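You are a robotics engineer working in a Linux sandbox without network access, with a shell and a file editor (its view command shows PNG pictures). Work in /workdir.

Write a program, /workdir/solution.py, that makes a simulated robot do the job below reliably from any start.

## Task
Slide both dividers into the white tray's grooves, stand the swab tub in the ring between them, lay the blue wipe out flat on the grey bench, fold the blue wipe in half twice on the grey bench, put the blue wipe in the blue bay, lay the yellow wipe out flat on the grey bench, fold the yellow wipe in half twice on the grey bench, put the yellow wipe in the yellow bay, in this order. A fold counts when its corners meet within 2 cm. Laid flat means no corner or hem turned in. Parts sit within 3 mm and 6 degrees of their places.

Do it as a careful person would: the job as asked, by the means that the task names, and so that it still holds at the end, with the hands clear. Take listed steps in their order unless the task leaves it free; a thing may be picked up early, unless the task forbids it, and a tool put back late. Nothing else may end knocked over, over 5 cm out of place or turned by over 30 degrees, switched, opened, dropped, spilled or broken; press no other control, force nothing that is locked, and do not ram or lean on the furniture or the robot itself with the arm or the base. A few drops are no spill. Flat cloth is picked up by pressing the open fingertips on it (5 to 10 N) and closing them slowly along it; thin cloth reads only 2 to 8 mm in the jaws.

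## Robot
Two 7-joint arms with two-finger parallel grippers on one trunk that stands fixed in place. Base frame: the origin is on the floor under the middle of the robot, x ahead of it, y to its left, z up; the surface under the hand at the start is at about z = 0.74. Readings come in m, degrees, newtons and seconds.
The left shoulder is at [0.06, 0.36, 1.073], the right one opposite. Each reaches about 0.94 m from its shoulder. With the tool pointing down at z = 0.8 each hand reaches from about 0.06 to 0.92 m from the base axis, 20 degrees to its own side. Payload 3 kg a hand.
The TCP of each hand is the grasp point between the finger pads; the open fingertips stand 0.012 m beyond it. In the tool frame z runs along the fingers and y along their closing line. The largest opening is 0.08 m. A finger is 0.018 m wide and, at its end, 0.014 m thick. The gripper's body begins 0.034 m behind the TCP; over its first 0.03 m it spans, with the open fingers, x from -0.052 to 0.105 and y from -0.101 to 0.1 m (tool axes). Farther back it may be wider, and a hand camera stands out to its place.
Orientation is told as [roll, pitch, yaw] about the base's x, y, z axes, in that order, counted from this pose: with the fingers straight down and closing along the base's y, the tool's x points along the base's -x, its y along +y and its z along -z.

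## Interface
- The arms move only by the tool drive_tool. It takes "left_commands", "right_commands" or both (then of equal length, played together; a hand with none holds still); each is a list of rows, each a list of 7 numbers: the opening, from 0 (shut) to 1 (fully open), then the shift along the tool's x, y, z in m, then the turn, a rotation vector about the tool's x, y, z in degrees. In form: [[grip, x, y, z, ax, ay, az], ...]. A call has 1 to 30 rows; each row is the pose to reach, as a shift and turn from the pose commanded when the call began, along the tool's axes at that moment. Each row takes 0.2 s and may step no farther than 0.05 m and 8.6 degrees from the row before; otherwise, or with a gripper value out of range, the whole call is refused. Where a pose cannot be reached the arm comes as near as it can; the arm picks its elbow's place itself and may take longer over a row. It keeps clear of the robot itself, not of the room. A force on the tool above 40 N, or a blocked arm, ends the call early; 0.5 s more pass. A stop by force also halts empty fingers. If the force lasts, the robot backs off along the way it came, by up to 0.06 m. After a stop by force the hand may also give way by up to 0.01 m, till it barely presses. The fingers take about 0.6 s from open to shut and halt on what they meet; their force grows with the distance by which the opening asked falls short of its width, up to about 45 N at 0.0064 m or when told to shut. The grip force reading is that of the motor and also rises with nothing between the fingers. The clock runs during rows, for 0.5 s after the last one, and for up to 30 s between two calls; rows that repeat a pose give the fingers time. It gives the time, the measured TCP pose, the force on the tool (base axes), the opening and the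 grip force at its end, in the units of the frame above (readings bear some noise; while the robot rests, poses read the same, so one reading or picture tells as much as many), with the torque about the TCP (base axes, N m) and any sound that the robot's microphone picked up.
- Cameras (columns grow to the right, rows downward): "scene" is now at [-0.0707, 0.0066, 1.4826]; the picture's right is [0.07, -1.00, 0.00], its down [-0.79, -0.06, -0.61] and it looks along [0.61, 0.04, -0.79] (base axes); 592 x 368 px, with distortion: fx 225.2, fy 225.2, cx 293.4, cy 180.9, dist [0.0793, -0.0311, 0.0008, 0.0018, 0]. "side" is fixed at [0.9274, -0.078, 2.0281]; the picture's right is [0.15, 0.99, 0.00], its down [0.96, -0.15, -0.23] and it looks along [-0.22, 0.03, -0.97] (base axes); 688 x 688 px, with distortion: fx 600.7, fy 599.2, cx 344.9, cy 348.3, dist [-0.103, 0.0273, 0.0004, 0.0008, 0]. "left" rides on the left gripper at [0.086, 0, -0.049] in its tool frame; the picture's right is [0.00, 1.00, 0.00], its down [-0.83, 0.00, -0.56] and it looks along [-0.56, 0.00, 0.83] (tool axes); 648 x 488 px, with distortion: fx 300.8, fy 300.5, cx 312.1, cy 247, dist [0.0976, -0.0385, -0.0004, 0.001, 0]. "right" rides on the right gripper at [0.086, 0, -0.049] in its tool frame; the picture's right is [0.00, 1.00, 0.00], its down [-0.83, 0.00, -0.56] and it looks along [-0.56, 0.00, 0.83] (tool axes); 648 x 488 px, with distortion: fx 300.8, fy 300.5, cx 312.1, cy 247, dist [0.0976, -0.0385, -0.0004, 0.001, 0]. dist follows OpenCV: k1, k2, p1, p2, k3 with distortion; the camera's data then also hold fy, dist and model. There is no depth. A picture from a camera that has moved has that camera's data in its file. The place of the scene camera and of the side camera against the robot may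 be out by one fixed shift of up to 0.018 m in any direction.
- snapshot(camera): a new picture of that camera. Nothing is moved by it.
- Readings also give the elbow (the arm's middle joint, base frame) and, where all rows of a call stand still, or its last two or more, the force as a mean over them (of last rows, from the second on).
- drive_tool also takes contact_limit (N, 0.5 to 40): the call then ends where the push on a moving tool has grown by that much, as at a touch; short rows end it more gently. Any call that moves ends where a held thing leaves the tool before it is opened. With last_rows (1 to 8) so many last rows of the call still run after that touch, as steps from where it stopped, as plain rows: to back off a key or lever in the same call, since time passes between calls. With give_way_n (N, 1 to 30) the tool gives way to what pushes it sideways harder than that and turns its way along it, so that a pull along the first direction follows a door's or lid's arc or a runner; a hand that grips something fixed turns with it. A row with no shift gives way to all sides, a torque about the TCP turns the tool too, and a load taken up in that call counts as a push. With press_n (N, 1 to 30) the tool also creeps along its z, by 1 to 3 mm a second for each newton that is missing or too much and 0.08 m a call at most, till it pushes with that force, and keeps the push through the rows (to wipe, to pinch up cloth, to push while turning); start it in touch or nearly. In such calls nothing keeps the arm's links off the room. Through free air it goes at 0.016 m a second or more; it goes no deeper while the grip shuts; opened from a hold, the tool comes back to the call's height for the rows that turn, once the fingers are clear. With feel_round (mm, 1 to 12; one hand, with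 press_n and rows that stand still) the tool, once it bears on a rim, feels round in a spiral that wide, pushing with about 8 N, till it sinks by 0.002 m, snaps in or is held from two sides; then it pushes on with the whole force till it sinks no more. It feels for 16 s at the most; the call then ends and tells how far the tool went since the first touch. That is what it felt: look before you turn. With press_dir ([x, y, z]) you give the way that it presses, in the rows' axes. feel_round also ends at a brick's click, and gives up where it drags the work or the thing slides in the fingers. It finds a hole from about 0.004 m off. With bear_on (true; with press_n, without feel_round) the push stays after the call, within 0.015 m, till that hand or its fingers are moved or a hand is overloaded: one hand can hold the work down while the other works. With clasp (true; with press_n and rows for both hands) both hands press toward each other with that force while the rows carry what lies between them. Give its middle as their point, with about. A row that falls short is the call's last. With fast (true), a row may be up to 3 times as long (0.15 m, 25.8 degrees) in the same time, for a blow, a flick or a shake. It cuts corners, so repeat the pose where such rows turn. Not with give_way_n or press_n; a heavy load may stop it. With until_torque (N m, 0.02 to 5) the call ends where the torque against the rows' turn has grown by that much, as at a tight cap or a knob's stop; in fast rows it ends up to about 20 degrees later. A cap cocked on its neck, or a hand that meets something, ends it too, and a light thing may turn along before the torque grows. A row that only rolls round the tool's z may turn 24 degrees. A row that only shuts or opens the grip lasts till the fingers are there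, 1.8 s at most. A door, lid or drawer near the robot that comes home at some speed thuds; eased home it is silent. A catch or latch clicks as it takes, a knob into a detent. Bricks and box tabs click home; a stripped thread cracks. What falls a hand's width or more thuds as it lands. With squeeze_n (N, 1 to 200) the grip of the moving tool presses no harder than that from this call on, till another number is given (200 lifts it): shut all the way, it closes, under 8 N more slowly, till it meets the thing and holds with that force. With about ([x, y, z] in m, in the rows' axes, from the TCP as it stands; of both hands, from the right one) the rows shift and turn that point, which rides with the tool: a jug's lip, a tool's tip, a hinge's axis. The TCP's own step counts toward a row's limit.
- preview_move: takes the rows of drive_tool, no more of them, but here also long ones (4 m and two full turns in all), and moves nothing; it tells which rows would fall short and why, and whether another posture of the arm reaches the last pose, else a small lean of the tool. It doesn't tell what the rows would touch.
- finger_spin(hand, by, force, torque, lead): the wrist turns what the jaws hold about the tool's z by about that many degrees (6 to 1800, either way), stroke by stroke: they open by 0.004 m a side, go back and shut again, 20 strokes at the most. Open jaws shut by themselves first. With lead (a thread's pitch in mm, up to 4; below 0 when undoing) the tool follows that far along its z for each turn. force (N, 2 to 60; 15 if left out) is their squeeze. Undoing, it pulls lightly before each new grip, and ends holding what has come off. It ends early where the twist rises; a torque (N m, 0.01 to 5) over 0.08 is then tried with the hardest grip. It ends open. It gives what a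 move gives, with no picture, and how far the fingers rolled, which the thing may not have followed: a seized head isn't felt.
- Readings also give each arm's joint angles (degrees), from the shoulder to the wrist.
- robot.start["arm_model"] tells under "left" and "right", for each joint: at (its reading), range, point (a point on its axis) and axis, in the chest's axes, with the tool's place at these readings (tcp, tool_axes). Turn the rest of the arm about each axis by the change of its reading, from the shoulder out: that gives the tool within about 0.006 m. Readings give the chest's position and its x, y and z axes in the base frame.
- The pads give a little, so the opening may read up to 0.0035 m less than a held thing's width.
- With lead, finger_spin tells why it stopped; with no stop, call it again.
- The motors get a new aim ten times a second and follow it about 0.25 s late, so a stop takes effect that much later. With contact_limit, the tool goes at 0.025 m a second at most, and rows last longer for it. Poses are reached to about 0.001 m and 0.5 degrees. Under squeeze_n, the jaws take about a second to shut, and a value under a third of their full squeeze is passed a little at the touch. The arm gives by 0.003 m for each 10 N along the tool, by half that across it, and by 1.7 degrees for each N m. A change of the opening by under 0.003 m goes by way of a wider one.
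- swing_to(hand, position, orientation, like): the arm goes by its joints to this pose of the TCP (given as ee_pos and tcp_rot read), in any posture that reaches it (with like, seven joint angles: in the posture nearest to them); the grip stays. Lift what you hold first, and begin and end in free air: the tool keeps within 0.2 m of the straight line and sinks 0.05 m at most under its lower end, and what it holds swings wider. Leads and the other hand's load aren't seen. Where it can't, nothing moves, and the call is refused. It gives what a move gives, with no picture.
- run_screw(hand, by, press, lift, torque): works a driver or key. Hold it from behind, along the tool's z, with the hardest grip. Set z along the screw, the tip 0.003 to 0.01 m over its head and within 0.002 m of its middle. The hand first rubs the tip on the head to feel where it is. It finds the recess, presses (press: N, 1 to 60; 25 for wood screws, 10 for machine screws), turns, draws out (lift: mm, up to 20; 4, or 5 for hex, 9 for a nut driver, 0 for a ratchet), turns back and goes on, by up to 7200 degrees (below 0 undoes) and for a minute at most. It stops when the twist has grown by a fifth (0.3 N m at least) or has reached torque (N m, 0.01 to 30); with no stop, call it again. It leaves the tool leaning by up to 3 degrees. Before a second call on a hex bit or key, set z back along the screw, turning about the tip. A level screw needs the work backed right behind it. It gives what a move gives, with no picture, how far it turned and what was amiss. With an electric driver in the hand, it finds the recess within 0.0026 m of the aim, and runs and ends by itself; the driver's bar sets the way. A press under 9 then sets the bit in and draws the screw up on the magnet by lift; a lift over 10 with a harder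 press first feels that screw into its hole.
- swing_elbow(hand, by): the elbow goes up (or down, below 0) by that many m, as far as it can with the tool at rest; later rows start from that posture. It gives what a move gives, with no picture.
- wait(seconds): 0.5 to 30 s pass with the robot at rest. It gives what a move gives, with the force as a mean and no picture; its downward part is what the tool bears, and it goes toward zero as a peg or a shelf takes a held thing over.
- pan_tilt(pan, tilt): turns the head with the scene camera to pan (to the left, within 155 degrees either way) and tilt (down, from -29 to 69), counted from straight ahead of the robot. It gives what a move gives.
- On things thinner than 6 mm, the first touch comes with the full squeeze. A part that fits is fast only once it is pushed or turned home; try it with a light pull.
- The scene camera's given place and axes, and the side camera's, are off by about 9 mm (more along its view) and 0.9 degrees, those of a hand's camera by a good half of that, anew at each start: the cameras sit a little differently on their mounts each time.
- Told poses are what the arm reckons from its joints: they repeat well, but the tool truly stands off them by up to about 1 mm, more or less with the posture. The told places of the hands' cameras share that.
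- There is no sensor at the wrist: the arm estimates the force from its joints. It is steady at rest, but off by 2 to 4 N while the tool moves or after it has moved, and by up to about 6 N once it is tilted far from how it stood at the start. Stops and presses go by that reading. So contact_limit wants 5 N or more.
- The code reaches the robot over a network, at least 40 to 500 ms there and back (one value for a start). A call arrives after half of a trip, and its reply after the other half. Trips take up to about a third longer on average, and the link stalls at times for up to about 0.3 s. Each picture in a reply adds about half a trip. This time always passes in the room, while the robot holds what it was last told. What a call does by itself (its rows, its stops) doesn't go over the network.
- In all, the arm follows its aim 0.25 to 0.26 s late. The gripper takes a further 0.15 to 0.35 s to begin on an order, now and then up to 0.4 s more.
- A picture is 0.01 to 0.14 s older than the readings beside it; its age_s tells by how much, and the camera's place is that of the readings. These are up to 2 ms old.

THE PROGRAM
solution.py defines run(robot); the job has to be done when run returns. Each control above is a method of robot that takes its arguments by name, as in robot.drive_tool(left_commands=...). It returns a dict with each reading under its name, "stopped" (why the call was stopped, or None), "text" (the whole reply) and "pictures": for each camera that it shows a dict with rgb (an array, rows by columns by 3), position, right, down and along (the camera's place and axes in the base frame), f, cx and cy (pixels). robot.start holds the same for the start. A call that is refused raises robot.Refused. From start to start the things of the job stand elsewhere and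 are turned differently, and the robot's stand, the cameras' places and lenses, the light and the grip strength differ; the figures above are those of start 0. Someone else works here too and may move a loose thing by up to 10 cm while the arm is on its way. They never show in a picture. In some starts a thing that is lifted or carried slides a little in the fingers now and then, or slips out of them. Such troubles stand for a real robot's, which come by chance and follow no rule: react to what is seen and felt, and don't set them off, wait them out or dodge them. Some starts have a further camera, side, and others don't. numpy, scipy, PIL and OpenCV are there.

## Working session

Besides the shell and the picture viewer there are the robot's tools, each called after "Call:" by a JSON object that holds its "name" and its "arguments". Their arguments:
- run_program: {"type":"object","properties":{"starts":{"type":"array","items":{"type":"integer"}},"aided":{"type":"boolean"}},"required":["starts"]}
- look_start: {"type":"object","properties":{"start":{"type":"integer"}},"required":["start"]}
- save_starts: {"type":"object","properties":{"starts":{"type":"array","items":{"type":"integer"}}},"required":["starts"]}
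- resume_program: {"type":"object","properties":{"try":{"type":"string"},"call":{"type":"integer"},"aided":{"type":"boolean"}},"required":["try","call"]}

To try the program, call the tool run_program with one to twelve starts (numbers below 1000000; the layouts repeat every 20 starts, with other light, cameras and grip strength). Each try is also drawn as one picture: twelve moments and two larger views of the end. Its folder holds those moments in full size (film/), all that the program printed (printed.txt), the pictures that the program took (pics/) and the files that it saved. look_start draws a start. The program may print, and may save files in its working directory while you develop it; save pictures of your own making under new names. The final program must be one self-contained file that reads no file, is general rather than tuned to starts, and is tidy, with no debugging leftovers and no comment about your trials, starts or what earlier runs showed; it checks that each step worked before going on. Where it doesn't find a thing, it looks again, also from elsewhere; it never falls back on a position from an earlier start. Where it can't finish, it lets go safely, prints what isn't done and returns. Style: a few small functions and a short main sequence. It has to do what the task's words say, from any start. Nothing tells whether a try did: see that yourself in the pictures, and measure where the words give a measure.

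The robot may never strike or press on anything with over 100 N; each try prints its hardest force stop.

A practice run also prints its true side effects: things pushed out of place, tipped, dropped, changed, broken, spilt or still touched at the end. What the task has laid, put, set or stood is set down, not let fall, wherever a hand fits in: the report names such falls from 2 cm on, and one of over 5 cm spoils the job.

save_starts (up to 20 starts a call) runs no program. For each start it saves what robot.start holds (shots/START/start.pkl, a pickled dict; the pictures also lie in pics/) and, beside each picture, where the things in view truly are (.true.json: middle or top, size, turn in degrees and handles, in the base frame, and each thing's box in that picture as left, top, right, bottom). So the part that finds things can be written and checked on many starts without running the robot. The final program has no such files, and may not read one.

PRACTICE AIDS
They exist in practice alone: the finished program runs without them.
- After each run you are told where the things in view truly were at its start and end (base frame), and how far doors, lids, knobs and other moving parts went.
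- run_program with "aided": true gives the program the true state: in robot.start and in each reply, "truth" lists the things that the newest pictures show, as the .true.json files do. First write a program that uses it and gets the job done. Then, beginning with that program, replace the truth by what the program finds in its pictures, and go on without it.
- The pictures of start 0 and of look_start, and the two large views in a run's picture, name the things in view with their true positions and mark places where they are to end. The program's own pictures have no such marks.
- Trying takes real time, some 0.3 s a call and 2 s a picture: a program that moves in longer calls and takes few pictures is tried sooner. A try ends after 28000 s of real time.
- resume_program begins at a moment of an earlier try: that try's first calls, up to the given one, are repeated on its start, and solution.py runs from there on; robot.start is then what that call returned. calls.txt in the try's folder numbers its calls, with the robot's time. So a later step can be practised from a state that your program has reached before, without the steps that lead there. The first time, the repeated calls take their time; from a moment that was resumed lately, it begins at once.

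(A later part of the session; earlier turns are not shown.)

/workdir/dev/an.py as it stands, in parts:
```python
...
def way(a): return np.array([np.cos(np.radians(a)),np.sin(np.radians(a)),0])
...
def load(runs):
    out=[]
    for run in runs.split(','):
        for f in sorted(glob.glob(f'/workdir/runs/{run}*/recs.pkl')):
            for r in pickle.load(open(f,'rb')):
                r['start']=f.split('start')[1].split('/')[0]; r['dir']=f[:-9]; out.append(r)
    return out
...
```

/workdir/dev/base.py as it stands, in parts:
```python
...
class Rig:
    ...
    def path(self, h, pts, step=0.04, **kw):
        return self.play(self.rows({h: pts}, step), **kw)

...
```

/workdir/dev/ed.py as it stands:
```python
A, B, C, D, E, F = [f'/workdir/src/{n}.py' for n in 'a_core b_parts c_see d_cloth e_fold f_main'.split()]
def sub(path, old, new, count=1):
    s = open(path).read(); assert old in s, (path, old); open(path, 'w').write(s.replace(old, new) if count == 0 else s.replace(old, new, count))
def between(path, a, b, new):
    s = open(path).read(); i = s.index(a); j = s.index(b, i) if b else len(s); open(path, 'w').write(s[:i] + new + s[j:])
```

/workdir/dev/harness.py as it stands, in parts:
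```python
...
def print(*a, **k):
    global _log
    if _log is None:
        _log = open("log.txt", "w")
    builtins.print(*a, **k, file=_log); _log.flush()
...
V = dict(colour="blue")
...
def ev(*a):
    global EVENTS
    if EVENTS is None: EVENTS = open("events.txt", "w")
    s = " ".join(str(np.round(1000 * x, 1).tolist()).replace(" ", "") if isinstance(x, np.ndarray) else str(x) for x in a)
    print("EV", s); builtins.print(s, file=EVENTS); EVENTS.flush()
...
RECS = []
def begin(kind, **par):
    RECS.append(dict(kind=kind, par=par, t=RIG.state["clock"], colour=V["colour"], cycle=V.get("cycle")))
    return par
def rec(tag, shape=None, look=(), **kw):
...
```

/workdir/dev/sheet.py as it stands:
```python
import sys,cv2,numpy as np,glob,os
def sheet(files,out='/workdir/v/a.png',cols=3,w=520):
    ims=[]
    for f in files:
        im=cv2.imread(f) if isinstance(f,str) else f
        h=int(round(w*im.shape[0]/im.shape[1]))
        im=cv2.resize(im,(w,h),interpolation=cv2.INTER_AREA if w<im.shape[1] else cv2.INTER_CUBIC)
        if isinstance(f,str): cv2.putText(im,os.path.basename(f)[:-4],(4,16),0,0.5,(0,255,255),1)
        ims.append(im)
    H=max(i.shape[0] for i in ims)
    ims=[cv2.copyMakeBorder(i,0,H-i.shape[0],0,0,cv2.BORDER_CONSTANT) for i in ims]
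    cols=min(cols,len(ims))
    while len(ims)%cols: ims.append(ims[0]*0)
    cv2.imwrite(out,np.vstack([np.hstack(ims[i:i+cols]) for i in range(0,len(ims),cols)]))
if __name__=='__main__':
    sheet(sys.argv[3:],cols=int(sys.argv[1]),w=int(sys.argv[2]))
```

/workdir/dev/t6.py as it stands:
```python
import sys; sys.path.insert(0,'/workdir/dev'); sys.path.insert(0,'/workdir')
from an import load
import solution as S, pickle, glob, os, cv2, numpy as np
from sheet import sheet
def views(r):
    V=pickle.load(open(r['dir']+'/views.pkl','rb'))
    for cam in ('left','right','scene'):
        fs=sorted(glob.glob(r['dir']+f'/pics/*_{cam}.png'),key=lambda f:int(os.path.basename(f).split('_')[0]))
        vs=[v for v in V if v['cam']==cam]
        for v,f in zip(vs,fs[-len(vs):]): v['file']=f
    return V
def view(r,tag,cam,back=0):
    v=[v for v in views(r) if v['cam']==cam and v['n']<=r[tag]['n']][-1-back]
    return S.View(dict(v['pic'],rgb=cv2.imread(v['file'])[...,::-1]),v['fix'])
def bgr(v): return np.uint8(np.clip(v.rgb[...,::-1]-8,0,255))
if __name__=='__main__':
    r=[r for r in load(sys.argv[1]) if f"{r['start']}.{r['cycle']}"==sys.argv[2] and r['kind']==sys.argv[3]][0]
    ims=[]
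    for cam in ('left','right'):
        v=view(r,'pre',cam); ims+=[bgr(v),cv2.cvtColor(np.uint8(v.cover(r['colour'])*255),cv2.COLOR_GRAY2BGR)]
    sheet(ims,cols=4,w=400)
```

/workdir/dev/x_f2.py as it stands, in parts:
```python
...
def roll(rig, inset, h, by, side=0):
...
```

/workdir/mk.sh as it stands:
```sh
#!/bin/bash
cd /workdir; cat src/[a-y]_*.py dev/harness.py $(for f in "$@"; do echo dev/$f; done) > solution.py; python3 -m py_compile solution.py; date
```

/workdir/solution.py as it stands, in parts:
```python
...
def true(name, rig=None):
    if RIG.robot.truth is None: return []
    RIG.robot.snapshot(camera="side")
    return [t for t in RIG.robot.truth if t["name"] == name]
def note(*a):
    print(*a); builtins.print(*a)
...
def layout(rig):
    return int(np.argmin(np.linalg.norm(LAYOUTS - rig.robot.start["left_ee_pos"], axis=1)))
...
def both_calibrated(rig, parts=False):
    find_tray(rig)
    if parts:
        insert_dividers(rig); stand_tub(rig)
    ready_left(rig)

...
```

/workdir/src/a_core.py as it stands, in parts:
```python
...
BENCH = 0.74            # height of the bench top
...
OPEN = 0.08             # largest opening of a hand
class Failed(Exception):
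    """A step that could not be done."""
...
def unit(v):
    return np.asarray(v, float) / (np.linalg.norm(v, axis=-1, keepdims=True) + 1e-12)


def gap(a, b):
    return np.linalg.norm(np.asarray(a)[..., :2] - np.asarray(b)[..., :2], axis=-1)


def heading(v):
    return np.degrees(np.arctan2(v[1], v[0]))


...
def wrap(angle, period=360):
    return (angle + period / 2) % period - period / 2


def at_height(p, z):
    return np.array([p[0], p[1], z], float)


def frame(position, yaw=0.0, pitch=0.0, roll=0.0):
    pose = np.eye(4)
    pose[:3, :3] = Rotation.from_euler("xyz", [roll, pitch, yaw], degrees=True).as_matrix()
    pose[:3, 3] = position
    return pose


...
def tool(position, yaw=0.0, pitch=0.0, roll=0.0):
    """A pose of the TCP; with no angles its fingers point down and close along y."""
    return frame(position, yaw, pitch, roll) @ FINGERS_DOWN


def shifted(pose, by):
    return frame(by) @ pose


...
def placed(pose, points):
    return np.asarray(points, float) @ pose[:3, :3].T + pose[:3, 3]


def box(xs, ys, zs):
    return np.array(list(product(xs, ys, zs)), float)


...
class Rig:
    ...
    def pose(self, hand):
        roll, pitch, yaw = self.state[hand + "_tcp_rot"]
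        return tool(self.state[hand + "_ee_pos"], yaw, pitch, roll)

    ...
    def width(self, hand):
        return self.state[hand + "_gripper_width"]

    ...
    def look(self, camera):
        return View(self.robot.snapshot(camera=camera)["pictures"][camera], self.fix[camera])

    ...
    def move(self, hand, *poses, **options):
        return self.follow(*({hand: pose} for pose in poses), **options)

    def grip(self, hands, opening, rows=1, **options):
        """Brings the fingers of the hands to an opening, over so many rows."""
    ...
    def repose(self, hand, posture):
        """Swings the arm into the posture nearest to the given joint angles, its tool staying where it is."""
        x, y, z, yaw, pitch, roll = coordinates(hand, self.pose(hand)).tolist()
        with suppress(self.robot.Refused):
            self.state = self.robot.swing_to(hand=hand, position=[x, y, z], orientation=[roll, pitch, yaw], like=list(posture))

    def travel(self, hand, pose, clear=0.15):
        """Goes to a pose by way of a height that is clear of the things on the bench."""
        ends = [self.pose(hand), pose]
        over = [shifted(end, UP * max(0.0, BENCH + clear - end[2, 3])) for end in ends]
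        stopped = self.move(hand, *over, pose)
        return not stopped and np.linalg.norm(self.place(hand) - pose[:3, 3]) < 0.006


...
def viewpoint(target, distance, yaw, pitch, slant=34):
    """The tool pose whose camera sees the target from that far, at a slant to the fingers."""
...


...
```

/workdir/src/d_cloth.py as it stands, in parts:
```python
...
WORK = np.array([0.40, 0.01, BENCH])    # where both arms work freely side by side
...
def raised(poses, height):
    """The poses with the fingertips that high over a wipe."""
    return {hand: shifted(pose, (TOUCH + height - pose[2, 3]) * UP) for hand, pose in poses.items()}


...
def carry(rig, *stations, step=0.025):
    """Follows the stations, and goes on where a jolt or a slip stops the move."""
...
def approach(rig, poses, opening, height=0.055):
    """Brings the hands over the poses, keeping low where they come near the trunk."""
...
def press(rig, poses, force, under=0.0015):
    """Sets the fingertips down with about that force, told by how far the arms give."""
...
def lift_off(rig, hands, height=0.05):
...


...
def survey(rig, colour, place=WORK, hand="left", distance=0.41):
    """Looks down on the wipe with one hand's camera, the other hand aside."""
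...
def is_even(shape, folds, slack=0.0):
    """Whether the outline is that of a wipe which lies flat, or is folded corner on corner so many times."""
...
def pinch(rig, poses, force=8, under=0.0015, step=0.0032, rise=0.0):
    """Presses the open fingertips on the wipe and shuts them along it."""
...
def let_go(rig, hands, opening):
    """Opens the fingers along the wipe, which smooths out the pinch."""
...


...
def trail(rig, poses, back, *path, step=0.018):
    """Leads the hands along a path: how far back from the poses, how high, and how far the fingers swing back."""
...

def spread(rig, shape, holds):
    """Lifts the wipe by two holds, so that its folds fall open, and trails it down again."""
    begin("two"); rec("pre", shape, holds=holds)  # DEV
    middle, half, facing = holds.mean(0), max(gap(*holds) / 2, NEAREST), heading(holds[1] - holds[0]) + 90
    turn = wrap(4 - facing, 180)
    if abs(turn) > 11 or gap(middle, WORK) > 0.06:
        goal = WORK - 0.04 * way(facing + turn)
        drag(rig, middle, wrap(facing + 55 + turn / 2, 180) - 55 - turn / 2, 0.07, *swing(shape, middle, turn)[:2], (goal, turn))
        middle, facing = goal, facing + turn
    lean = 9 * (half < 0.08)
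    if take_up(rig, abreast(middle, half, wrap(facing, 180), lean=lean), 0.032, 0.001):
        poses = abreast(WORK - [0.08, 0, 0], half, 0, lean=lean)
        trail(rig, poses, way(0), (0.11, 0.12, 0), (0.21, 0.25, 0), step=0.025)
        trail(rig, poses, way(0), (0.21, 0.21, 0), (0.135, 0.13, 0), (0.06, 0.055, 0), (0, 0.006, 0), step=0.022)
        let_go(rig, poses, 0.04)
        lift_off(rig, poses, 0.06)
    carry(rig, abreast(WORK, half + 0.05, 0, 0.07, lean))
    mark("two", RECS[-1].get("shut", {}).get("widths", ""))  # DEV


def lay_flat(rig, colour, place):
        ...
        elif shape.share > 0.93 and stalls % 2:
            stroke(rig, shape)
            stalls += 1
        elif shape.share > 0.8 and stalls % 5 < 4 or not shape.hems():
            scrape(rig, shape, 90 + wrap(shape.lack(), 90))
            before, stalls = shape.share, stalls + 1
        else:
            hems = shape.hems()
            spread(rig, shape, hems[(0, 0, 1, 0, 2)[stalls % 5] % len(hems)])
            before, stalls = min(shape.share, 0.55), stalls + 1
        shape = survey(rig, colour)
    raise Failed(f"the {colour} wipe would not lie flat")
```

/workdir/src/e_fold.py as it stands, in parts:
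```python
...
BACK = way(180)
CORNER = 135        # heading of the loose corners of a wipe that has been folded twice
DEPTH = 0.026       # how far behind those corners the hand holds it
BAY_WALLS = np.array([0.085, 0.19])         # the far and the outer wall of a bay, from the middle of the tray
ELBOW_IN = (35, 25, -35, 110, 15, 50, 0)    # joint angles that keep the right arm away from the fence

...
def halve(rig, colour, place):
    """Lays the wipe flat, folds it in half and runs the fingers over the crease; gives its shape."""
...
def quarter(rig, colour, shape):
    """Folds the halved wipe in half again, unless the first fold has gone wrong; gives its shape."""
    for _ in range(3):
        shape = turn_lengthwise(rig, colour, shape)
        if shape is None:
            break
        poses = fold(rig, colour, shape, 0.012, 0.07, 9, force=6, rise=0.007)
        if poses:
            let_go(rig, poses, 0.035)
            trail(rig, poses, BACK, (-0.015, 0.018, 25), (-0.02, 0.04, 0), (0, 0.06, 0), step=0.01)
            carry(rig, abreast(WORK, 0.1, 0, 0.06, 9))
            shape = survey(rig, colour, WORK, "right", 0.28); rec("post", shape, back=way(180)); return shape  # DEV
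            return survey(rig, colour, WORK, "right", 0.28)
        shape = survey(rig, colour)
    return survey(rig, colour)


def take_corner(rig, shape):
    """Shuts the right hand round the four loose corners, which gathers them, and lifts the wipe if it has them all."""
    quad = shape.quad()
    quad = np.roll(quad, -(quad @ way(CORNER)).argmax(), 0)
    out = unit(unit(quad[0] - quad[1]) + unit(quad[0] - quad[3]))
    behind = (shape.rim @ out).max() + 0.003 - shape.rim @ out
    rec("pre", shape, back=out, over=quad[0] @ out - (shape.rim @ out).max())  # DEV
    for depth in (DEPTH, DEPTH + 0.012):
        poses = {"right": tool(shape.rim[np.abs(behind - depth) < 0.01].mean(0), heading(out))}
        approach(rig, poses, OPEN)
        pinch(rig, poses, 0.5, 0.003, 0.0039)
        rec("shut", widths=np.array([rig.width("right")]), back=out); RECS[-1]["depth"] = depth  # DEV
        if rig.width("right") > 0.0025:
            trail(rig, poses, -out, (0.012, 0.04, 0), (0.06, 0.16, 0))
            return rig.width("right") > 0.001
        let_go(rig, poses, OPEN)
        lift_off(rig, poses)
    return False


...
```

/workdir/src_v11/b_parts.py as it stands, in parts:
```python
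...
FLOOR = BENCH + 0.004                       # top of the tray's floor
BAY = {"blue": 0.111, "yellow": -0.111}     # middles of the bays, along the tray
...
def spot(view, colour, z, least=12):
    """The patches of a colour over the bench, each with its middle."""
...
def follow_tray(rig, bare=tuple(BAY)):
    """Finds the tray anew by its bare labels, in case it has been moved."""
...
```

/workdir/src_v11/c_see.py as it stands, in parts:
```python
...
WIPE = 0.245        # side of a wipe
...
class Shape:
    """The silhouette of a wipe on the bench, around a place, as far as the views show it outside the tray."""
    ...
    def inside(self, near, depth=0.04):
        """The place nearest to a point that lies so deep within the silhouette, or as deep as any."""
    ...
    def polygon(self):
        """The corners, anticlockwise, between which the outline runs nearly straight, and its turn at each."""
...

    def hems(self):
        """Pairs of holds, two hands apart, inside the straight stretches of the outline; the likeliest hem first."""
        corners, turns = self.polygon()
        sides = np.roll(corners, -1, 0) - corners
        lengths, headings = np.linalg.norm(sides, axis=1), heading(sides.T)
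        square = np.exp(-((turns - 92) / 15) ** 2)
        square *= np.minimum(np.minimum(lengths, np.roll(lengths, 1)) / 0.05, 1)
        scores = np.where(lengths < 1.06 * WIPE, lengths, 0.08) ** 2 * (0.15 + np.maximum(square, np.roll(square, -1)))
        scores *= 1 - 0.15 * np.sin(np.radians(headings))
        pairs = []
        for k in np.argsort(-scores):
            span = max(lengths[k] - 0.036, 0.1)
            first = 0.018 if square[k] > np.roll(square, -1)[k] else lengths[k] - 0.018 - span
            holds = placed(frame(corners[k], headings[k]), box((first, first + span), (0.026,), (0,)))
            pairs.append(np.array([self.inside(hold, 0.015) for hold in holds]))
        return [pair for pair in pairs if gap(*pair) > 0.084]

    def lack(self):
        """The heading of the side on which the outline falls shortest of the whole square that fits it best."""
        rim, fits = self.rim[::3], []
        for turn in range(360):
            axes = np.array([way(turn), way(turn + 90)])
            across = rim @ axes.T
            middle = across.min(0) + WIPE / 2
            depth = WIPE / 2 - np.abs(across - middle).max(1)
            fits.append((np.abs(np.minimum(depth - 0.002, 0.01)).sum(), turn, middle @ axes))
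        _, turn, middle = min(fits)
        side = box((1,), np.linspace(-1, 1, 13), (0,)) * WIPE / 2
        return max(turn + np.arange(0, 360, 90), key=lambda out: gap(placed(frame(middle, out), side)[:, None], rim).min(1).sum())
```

View /workdir/v/a.png

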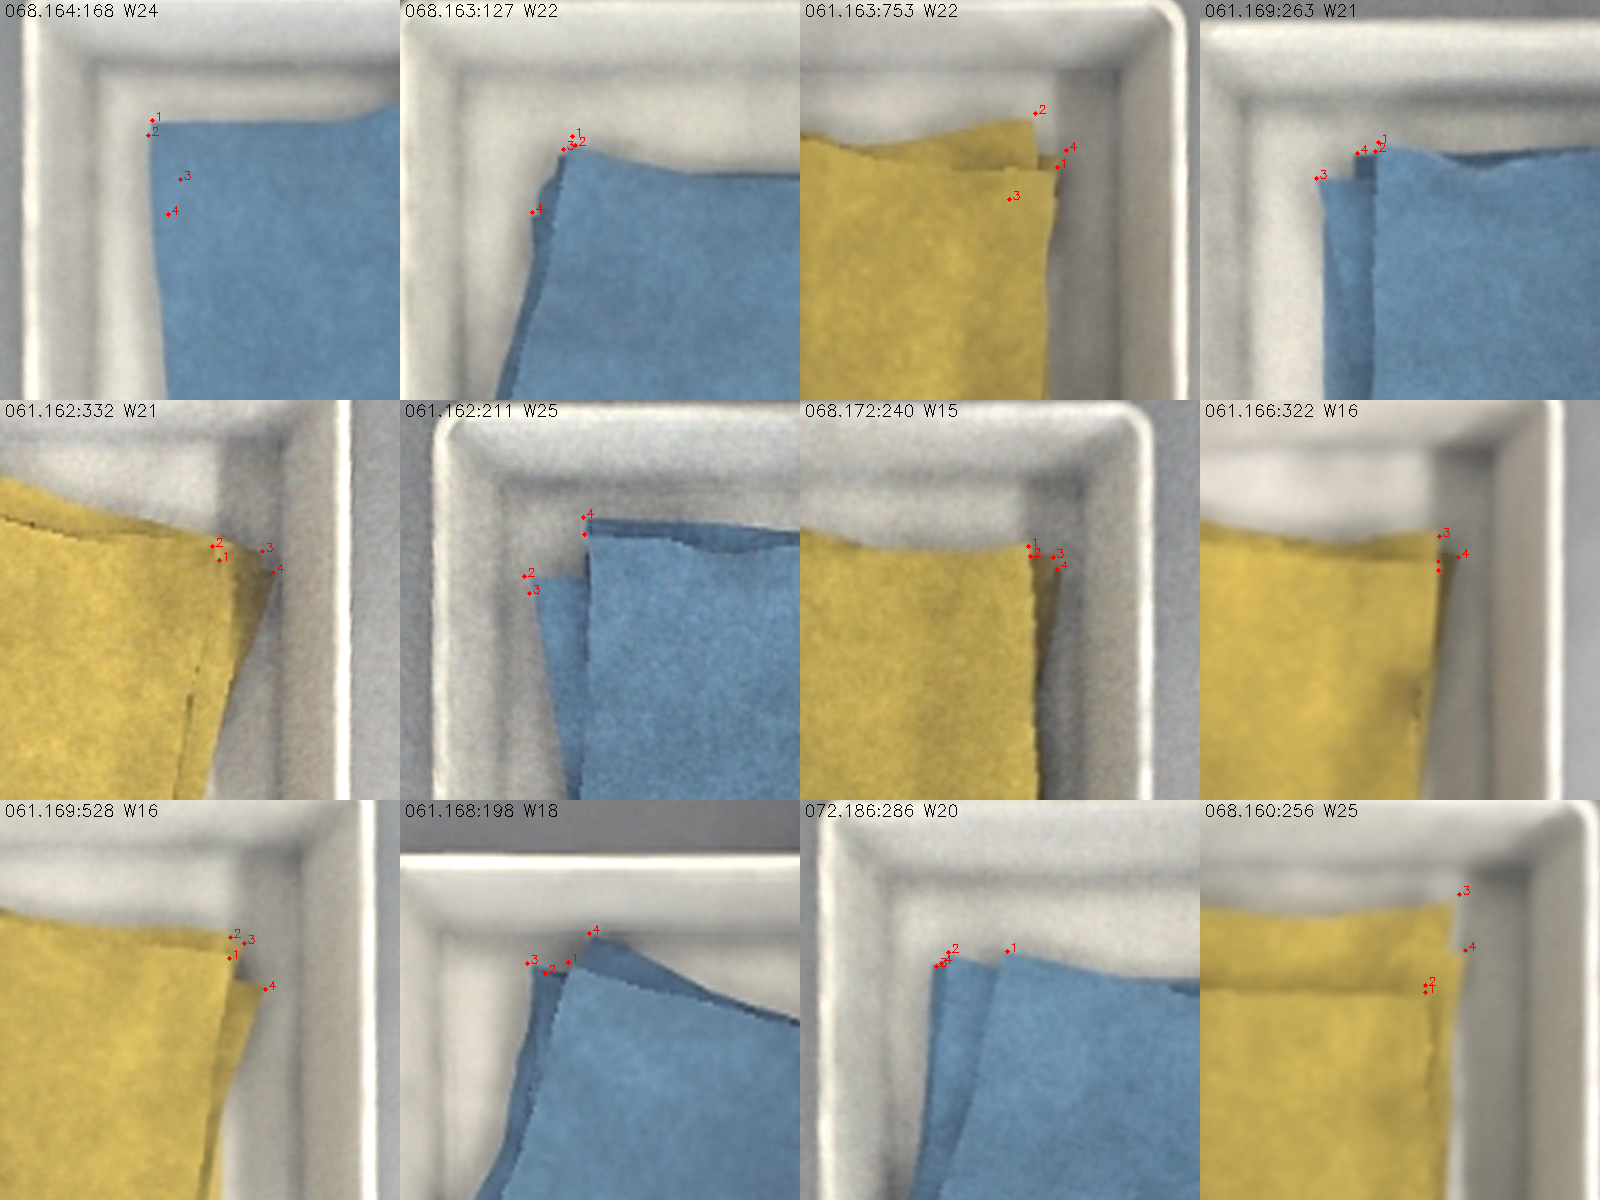

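```bash
cd /workdir; cp -r src src_v12; cd dev; python3 - <<'E'
from an import *
R=[r for r in load('061,068,072,073') if r['kind']=='bay' and 'off' in r and 'post' in r and 'rim' in r['post']]
o=[]
for r in R:
    b=r['post']['back']; c=r['off']['poses']['right'][:3,3]+0.081*b; rim=r['post']['rim']-c[:2]
    d=rim@b[:2]; e=rim@np.array([-b[1],b[0]])*(1 if r['colour']=='blue' else -1)
    o.append((d.max(), e[abs(d.max()+0.003-d-0.026)<0.01].mean()))
o=np.array(o)*1000; print(len(o),np.percentile(o,[5,25,50,75,95],axis=0).round(1).T)
E
PYTHONPATH=. python3 - <<'E'
from ed import *
sub(E,'BAY_WALLS = np.array([0.085, 0.19])         # the far and the outer wall of a bay, from the middle of the tray\n','')
sub(E,'''CORNER = 135        # heading of the loose corners of a wipe that has been folded twice
DEPTH = 0.026       # how far behind those corners the hand holds it
''','''CORNER = 135                                # heading of the loose corners of a wipe that has been folded twice
DEPTH = 0.026                               # how far behind those corners the hand holds it
''')
between(E,'def take_corner(',None,'''def corner_of(shape):
    """The frame at the loose corners of a folded wipe on the bench, its x pointing out over them."""
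    quad = shape.quad()
    quad = np.roll(quad, -(quad @ way(CORNER)).argmax(), 0)
    out = unit(unit(quad[0] - quad[1]) + unit(quad[0] - quad[3]))
    behind = (shape.rim @ out).max() + 0.003 - shape.rim @ out
    rec("pre", shape, back=out, over=quad[0] @ out - (shape.rim @ out).max())  # DEV
    return frame(at_height(shape.rim[np.abs(behind - DEPTH) < 0.01].mean(0), BENCH) + DEPTH * out, heading(out))


def take_corner(rig, corner):
    """Shuts the right hand round the four loose corners, which gathers them, and lifts the wipe if it has them all."""
    for depth, force in ((DEPTH, 0.5), (DEPTH + 0.012, 0.5), (DEPTH + 0.02, 8)):
        poses = {"right": corner @ tool([-depth, 0, 0])}
        approach(rig, poses, OPEN)
        pinch(rig, poses, force, BENCH + 0.003 - corner[2, 3], 0.0039)
        rec("shut", widths=np.array([rig.width("right")]), back=corner[:3, 0]); RECS[-1]["depth"] = depth  # DEV
        if rig.width("right") > 0.0025:
            trail(rig, poses, -corner[:3, 0], (0.012, 0.04, 0), (0.06, 0.16, 0))
            return rig.width("right") > 0.001
        let_go(rig, poses, OPEN)
        lift_off(rig, poses, 0.055)
    return False


def set_down(rig, corner):
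    """Lays the folded wipe down with its loose corners at a frame, and pats them flat."""
    poses, back, floor = {"right": corner @ tool([-DEPTH, 0, 0])}, -corner[:3, 0], corner[2, 3] - BENCH
    trail(rig, poses, back, (0.045, 0.15, 0), (0.04, 0.085, 0), (0.02, 0.045, -12.5), (0, floor + 0.028, -25), (0, floor + 0.02, -25))
    let_go(rig, poses, 0.035)
    rig.opening["right"] = 0.052
    trail(rig, poses, back, (0, floor + 0.025, -25), *[(0, 0.045, -12.5)] * 3, (0, 0.08, 0), (0.055, 0.08, 0))
    rec("off", back=-back)  # DEV
    rig.grip(poses, 0.0)
    trail(rig, poses, back, *((behind, floor + height, 0) for behind in (0.05, 0.038, 0.026, 0.013, 0, -0.012)
                              for height in (0.034, 0.012, 0.002, 0.002, 0.034)), (-0.012, 0.06, 0), step=0.022)


def inspect(rig, colour, place=WORK + [0.05, -0.02, 0]):
    return survey(rig, colour, place, "right", 0.28)


def neaten(rig, colour, shape, slack):
    """Gathers the corners of the folded wipe and lays it down again while it is a little uneven; gives its shape once even."""
    for curable in (0.16, 0.06):
        if is_even(shape, 2, slack) or not is_even(shape, 2, curable):
            break
        begin("hop")  # DEV
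        if take_corner(rig, corner_of(shape)):
            set_down(rig, BENCH_CORNER)
        shape = inspect(rig, colour)
        rec("post", shape, back=way(CORNER))  # DEV
    return shape if is_even(shape, 2, slack) else None


def bay_corner(rig, colour):
    side = np.sign(BAY[colour])
    return rig.tray @ frame([0.062, side * 0.169, 0], side * 45)


def put_in_bay(rig, colour):
    """Takes the held wipe high over the tray's parts and lays it in its bay; tells whether it stayed in the hand."""
    corner = bay_corner(rig, colour)
    carry(rig, raised({"right": rig.pose("right")}, 0.2), raised({"right": rig.tray @ tool([0, 0.15, 0])}, 0.25))
    rig.repose("right", ELBOW_IN)
    carry(rig, raised({"right": corner @ tool([-0.07, 0, 0])}, 0.25))
    held = rig.width("right") > 0.001
    if held:
        set_down(rig, corner)
    return held


def lies_well(rig, colour, slack):
    """Whether the wipe lies in its bay with its corners still together."""
    middle, out = placed(rig.tray, [0, BAY[colour], 0]), bay_corner(rig, colour)[:3, 0]
    rig.travel("right", viewpoint(middle, 0.28, 0, 18, 20))
    shape = Shape([rig.look("right")], colour, middle, z=FLOOR + 0.003, reach=0.13)
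    rec("post", shape, back=out)  # DEV
    return is_even(shape, 2, 0.15 + 2 * slack) and shape.share < 0.282 and gap(max(shape.quad(), key=out.dot), shape.rim).min() < 0.009


def take_back(rig, colour):
    """Slides the wipe off the walls of its bay and lays it on the bench again; tells whether it got hold of it."""
    corner = bay_corner(rig, colour)
    poses, inward = {"right": corner @ tool([-0.058, 0, 0])}, -0.017 * corner[:3, 0]
    begin("back"); rec("pre", back=corner[:3, 0])  # DEV
    rig.travel("right", raised(poses, 0.06)["right"])
    press(rig, poses, 4, -0.005)
    rig.move("right", shifted(rig.pose("right"), inward), step=0.006)
    lift_off(rig, poses, 0.055)
    rec("slid", back=corner[:3, 0], look=["right"])  # DEV
    if not take_corner(rig, shifted(corner, inward)):
        return False
    carry(rig, *(raised({"right": pose}, 0.3) for pose in
                 (rig.pose("right"), rig.tray @ tool([0, 0.15, 0]), BENCH_CORNER @ tool([-0.1, 0, 0]))))
    set_down(rig, BENCH_CORNER)
    return True


def stow_wipe(rig, colour):
    """Lays a wipe out, folds it and puts it in its bay; goes back where a step has gone wrong."""
    found = [middle for middle, _ in spot(rig.look("scene"), colour, BENCH + 0.015, 20) if gap(middle, rig.tray[:3, 3]) > 0.22]
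    V["colour"] = colour; V["cycle"] = V.get("cycle", -1) + 1; ev("CYCLE")  # DEV
    folded = None
    for attempt, place in enumerate(found[:1] + [WORK] * 11):
        slack = 0.0004 * attempt ** 2 - 0.016
        folded = neaten(rig, colour, folded or quarter(rig, colour, halve(rig, colour, place)), slack)
        if folded is None:
            ev("BAD3")  # DEV
            continue
        follow_tray(rig, list(BAY)[list(BAY).index(colour):])
        begin("bay")  # DEV
        if take_corner(rig, corner_of(inspect(rig, colour, folded.middle))) and put_in_bay(rig, colour):
            if lies_well(rig, colour, slack):
                rig.move("right", tool([0.56, -0.36, 0.93]))
                return
            if not take_back(rig, colour):
                break
        folded = inspect(rig, colour)
        rec("post", folded, back=way(CORNER))  # DEV
    raise Failed(f"the {colour} wipe would not stay folded corner on corner")
''')
sub(E,'''            shape = survey(rig, colour, WORK, "right", 0.28); rec("post", shape, back=way(180)); return shape  # DEV
            return survey(rig, colour, WORK, "right", 0.28)''','''            shape = inspect(rig, colour, WORK); rec("post", shape, back=way(180)); return shape  # DEV
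            return inspect(rig, colour, WORK)''')
sub(E,'ELBOW_IN = ','BENCH_CORNER = frame(WORK + [0, 0.035, 0], CORNER)\nELBOW_IN = ')
between(C,'    def hems(','    def lack(','''    def hems(self):
        """Pairs of holds, two hands apart, inside the straight stretches of the outline; the likeliest hem first.
        Folding leaves the hems to the left and toward the robot."""
        folded = self.share < 0.33
        corners, turns = (self.quad(), np.full(4, 90)) if folded else self.polygon()
        sides = np.roll(corners, -1, 0) - corners
        lengths, headings = np.linalg.norm(sides, axis=1), heading(sides.T)
        square = np.exp(-((turns - 92) / 15) ** 2)
        square *= np.minimum(np.minimum(lengths, np.roll(lengths, 1)) / 0.05, 1)
        scores = np.where(lengths < 1.06 * WIPE, lengths, 0.08) ** 2 * (0.15 + np.maximum(square, np.roll(square, -1)))
        scores *= 1 - unit(sides) @ (0.8 if folded else 0.1, 0.15, 0)
        pairs = []
        for k in np.argsort(-scores):
            span = max(lengths[k] - 0.036, 0.1)
            margin = (lengths[k] - span) / 2 if folded else 0.018
            first = margin if square[k] > np.roll(square, -1)[k] else lengths[k] - margin - span
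            holds = placed(frame(corners[k], headings[k]), box((first, first + span), (0.026,), (0,)))
            pairs.append(np.array([self.inside(hold, 0.015) for hold in holds]))
        return [pair for pair in pairs if gap(*pair) > (0.076 if folded else 0.084)]

''')
sub(D,'def spread(rig, shape, holds):','def spread(rig, shape, holds, opening):')
sub(D,'lean=lean), 0.032, 0.001)','lean=lean), opening, 0.001)')
sub(D,'turn = wrap(4 - facing, 180)\n','turn = wrap(19 - facing, 180) - 15\n')
sub(D,'% len(hems)])','% len(hems)], (0.032, 0.032, 0.038)[stalls % 3])')
E
grep -n "j\[" ../runs/072_start182/log.txt | sed -n '225,262p' | cut -c1-170
```

```text
68 [[ 1.3  3.8  6.2  9.  13.7]
 [-8.5 -3.6  0.5  4.   8.6]]
343:[280] t519.6  r:[0.4015,0.021,0.8092][-0.1,0.6,142.3] F[1.3,1.9,0.9] w0.0799 ey-0.26 j[21,24,24,133,-24,25,-76]
344:[281] t520.5  r:[0.402,0.0225,0.7722][0.3,-0.3,142.6] F[1.2,1.0,2.4] w0.0799 ey-0.24 j[23,30,21,131,-27,22,-74]
345:[282] t522.1  r:[0.401,0.0221,0.7525][-0.1,0.1,142.2] F[0.5,1.0,7.1] w0.0799 ey-0.23 j[25,33,18,130,-30,20,-72]
346:[283] t522.9  r:[0.4008,0.0216,0.7524][0.0,0.0,142.1] F[0.9,2.0,3.8] w0.0799 ey-0.23 j[25,32,18,130,-30,20,-72]
347:[284] t530.4  r:[0.4012,0.0217,0.7526][0.0,-0.1,142.1] F[0.2,1.6,1.9] w0.0059 ey-0.23 j[25,33,18,130,-29,20,-72]
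348:[285] t531.2  r:[0.4012,0.0217,0.7526][0.0,-0.1,142.1] F[0.2,1.6,2.0] w0.0059 ey-0.23 j[25,33,18,130,-29,20,-72]
350:[287] t534.1  r:[0.4476,-0.0151,0.9137][-0.2,0.0,142.1] F[1.9,2.2,0.2] w0.0058 ey-0.30 j[8,10,33,133,-9,38,-94]
351:[288] t537.0  r:[0.4186,0.026,0.7738][-0.1,-25.0,135.4] F[0.2,0.8,0.2] w0.0058 ey-0.32 j[-2,40,41,128,-2,24,-100]
352:[289] t539.0  r:[0.4185,0.026,0.7738][-0.1,-25.0,135.4] F[0.3,0.6,0.3] w0.0355 ey-0.31 j[-2,40,41,128,-2,24,-100]
353:[290] t541.8  r:[0.4575,-0.0115,0.8343][0.1,0.0,134.6] F[-0.2,0.9,2.4] w0.0524 ey-0.28 j[16,22,23,131,-17,29,-80]
355:[292] t543.4  r:[0.4574,-0.0115,0.8344][0.1,0.1,134.6] F[-0.1,0.8,2.3] w0.0 ey-0.28 j[16,22,23,131,-17,29,-80]
356:[293] t550.0  r:[0.4273,0.0164,0.7879][0.0,0.1,135.1] F[0.5,1.1,1.8] w0.0 ey-0.25 j[22,28,20,130,-24,24,-72]
357:[294] t553.8  r:[0.4092,0.0344,0.8136][0.1,0.1,135.1] F[0.6,2.0,0.0] w0.0 ey-0.25 j[23,25,22,130,-21,27,-71]
358:[295] t557.2  r:[0.4907,0.0263,0.9448][0.1,19.8,42.2] F[0.3,1.7,0.6] w0.0799 ey-0.23 j[34,24,8,101,-3,74,2]
363:[297] t560.3  r:[0.4587,-0.3603,0.8198][0.2,0.0,9.9] F[2.3,2.1,0.0] w0.0799 ey-0.35 j[8,8,-7,155,4,15,-13]
364:[298] t563.3  l:[0.4342,-0.026,1.0746][0.3,20.0,-45.9] F[-1.2,2.0,-1.6] w0.0797 ey0.29 j[8,13,40,101,-7,88,6]
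365:[299] t564.3  l:[0.4345,-0.0261,1.0741][-0.2,20.0,-45.8] F[-1.2,1.2,-0.2] w0.0797 ey0.29 j[8,13,40,101,-7,88,5]
366:[300] t566.2 swing_to{'hand': 'left', 'position': [0.4345, -0.0261, 1.0741], 'orientation': [-0.1999999999999971, 19.99999999999999, -45.80000000000001], 'like': [8.4
367:[301] t567.1  l:[0.4346,-0.0253,1.0737][-0.4,19.8,-46.3] F[-0.8,1.6,-0.7] w0.0797 ey0.26 j[44,10,1,102,0,87,0]
368:[302] t569.7  l:[0.6712,0.24,0.9863][0.1,20.1,-11.0] F[-2.9,0.1,-0.4] w0.0797 ey0.30 j[20,30,-12,85,5,84,-3]
369:[303] t571.9  l:[0.4896,0.0187,1.074][0.5,19.6,-38.3] F[-1.8,2.0,-1.1] w0.0797 ey0.27 j[37,12,0,99,0,87,0]
370:[304] t573.9  l:[0.7082,0.0562,0.9881][-0.4,5.3,-25.2] F[-2.4,0.0,1.6] w0.0797 ey0.24 j[29,38,-6,73,4,73,-2]
371:[305] t576.8  l:[0.585,0.4068,1.0671][0.4,26.2,5.4] F[-2.0,1.1,-0.5] w0.0797 ey0.35 j[12,14,-19,99,3,94,-2]
```

```bash
cd /workdir/dev; PYTHONPATH=. python3 - <<'E'
from ed import *
sub(E,'corner @ tool([-0.058, 0, 0])}, -0.017 * corner[:3, 0]','corner @ tool([-0.052, 0, 0])}, -0.0225 * corner[:3, 0]')
E
cat > x_all.py <<'E'

def experiment(rig):
    V["limit"] = 1750
    k = layout(rig)
    both_calibrated(rig, k < 2)
    colour = ("blue", "yellow")[k % 2]
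    V["colour"] = colour
    place = np.array(true(colour + " wipe")[0]["centre"])
    for cycle in range(20):
        V["cycle"] = cycle; ev("CYCLE")
        shape = quarter(rig, colour, halve(rig, colour, place)); place = WORK
        if shape.share > 0.35 or (cycle + (k > 7)) % 2: continue
        begin("bay")
        if take_corner(rig, corner_of(shape)) and put_in_bay(rig, colour):
            ev("well", lies_well(rig, colour, -0.016))
            if not take_back(rig, colour): return note("no take back")
            shape = inspect(rig, colour)
            rec("post", shape, back=way(CORNER)); ev("even", is_even(shape, 2, -0.016))
E
cd ..; ./mk.sh x_all.py; python3 -m pyflakes solution.py | head; python3 - <<'E'
import sys; sys.path.insert(0,'dev')
from t6 import *
R=[r for r in load('072,073') if r['kind'] in('F2','hop') and 'post' in r and 'quad' in r['post']]
for r in R:
    v=view(r,'post','right'); s=S.Shape([v],r['colour'],r['post']['quad'].mean(0))
    print(r['kind'],round(s.share,2),[(int((S.heading(h[1]-h[0])-90)%360),int(1000*S.gap(*h))) for h in s.hems()], S.corner_of(s)[:3,3].round(3))
E
```

```text
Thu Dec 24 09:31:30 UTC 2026
F2 0.28 [(93, 107), (186, 95), (359, 95), (273, 97)] [0.32  0.061 0.74 ]
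F2 0.27 [(92, 99), (186, 99), (1, 96), (277, 94)] [0.334 0.063 0.74 ]
hop 0.26 [(94, 89), (180, 96), (6, 96), (271, 99)] [0.389 0.042 0.74 ]
hop 0.26 [(98, 92), (11, 97), (185, 96), (276, 99)] [0.381 0.038 0.74 ]
hop 0.27 [(94, 94), (183, 94), (7, 97), (274, 100)] [0.383 0.039 0.74 ]
F2 0.28 [(92, 102), (186, 94), (0, 96), (271, 98)] [0.323 0.061 0.74 ]
hop 0.27 [(93, 100), (188, 97), (3, 96), (272, 98)] [0.386 0.042 0.74 ]
hop 0.27 [(95, 100), (191, 97), (6, 95), (276, 96)] [0.383 0.045 0.74 ]
hop 0.27 [(89, 99), (185, 98), (0, 97), (271, 96)] [0.387 0.043 0.74 ]
F2 0.24 [(89, 90), (180, 97), (354, 95), (272, 84)] [0.332 0.073 0.74 ]
F2 0.28 [(93, 106), (186, 94), (0, 94), (273, 99)] [0.318 0.063 0.74 ]
hop 0.27 [(91, 100), (185, 97), (359, 95), (271, 96)] [0.386 0.049 0.74 ]
hop 0.26 [(96, 98), (190, 96), (6, 95), (278, 94)] [0.389 0.039 0.74 ]
F2 0.28 [(93, 111), (182, 95), (356, 95), (270, 99)] [0.322 0.066 0.74 ]
F2 0.26 [(90, 97), (180, 97), (0, 97), (270, 97)] [0.332 0.072 0.74 ]
F2 0.26 [(88, 101), (183, 99), (350, 95), (271, 88)] [0.33  0.071 0.74 ]
F2 0.27 [(89, 99), (180, 99), (357, 97), (271, 97)] [0.33  0.076 0.74 ]
F2 0.26 [(91, 98), (181, 96), (0, 96), (271, 96)] [0.327 0.069 0.74 ]
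F2 0.26 [(89, 97), (180, 97), (358, 95), (269, 93)] [0.334 0.073 0.74 ]
F2 0.26 [(88, 98), (180, 97), (359, 96), (269, 96)] [0.33  0.072 0.74 ]
F2 0.27 [(85, 97), (181, 100), (358, 96), (270, 96)] [0.334 0.077 0.74 ]
F2 0.28 [(86, 98), (181, 97), (357, 96), (270, 97)] [0.335 0.073 0.74 ]
F2 0.27 [(87, 99), (177, 97), (356, 97), (267, 97)] [0.332 0.077 0.74 ]
F2 0.29 [(89, 97), (188, 92), (359, 98), (274, 98)] [0.328 0.068 0.74 ]
F2 0.28 [(91, 103), (185, 96), (358, 96), (269, 98)] [0.324 0.068 0.74 ]
F2 0.28 [(91, 108), (183, 95), (357, 96), (270, 98)] [0.32  0.069 0.74 ]
F2 0.27 [(90, 99), (185, 98), (1, 96), (272, 97)] [0.326 0.069 0.74 ]
F2 0.25 [(87, 96), (181, 98), (352, 95), (271, 85)] [0.336 0.075 0.74 ]
F2 0.27 [(86, 98), (180, 100), (355, 97), (271, 93)] [0.328 0.076 0.74 ]
F2 0.26 [(90, 99), (180, 97), (358, 96), (270, 96)] [0.332 0.073 0.74 ]
F2 0.26 [(90, 98), (181, 96), (358, 95), (270, 95)] [0.33  0.072 0.74 ]
F2 0.27 [(92, 100), (188, 99), (2, 96), (274, 96)] [0.324 0.063 0.74 ]
python3.13: No module named pyflakes
```

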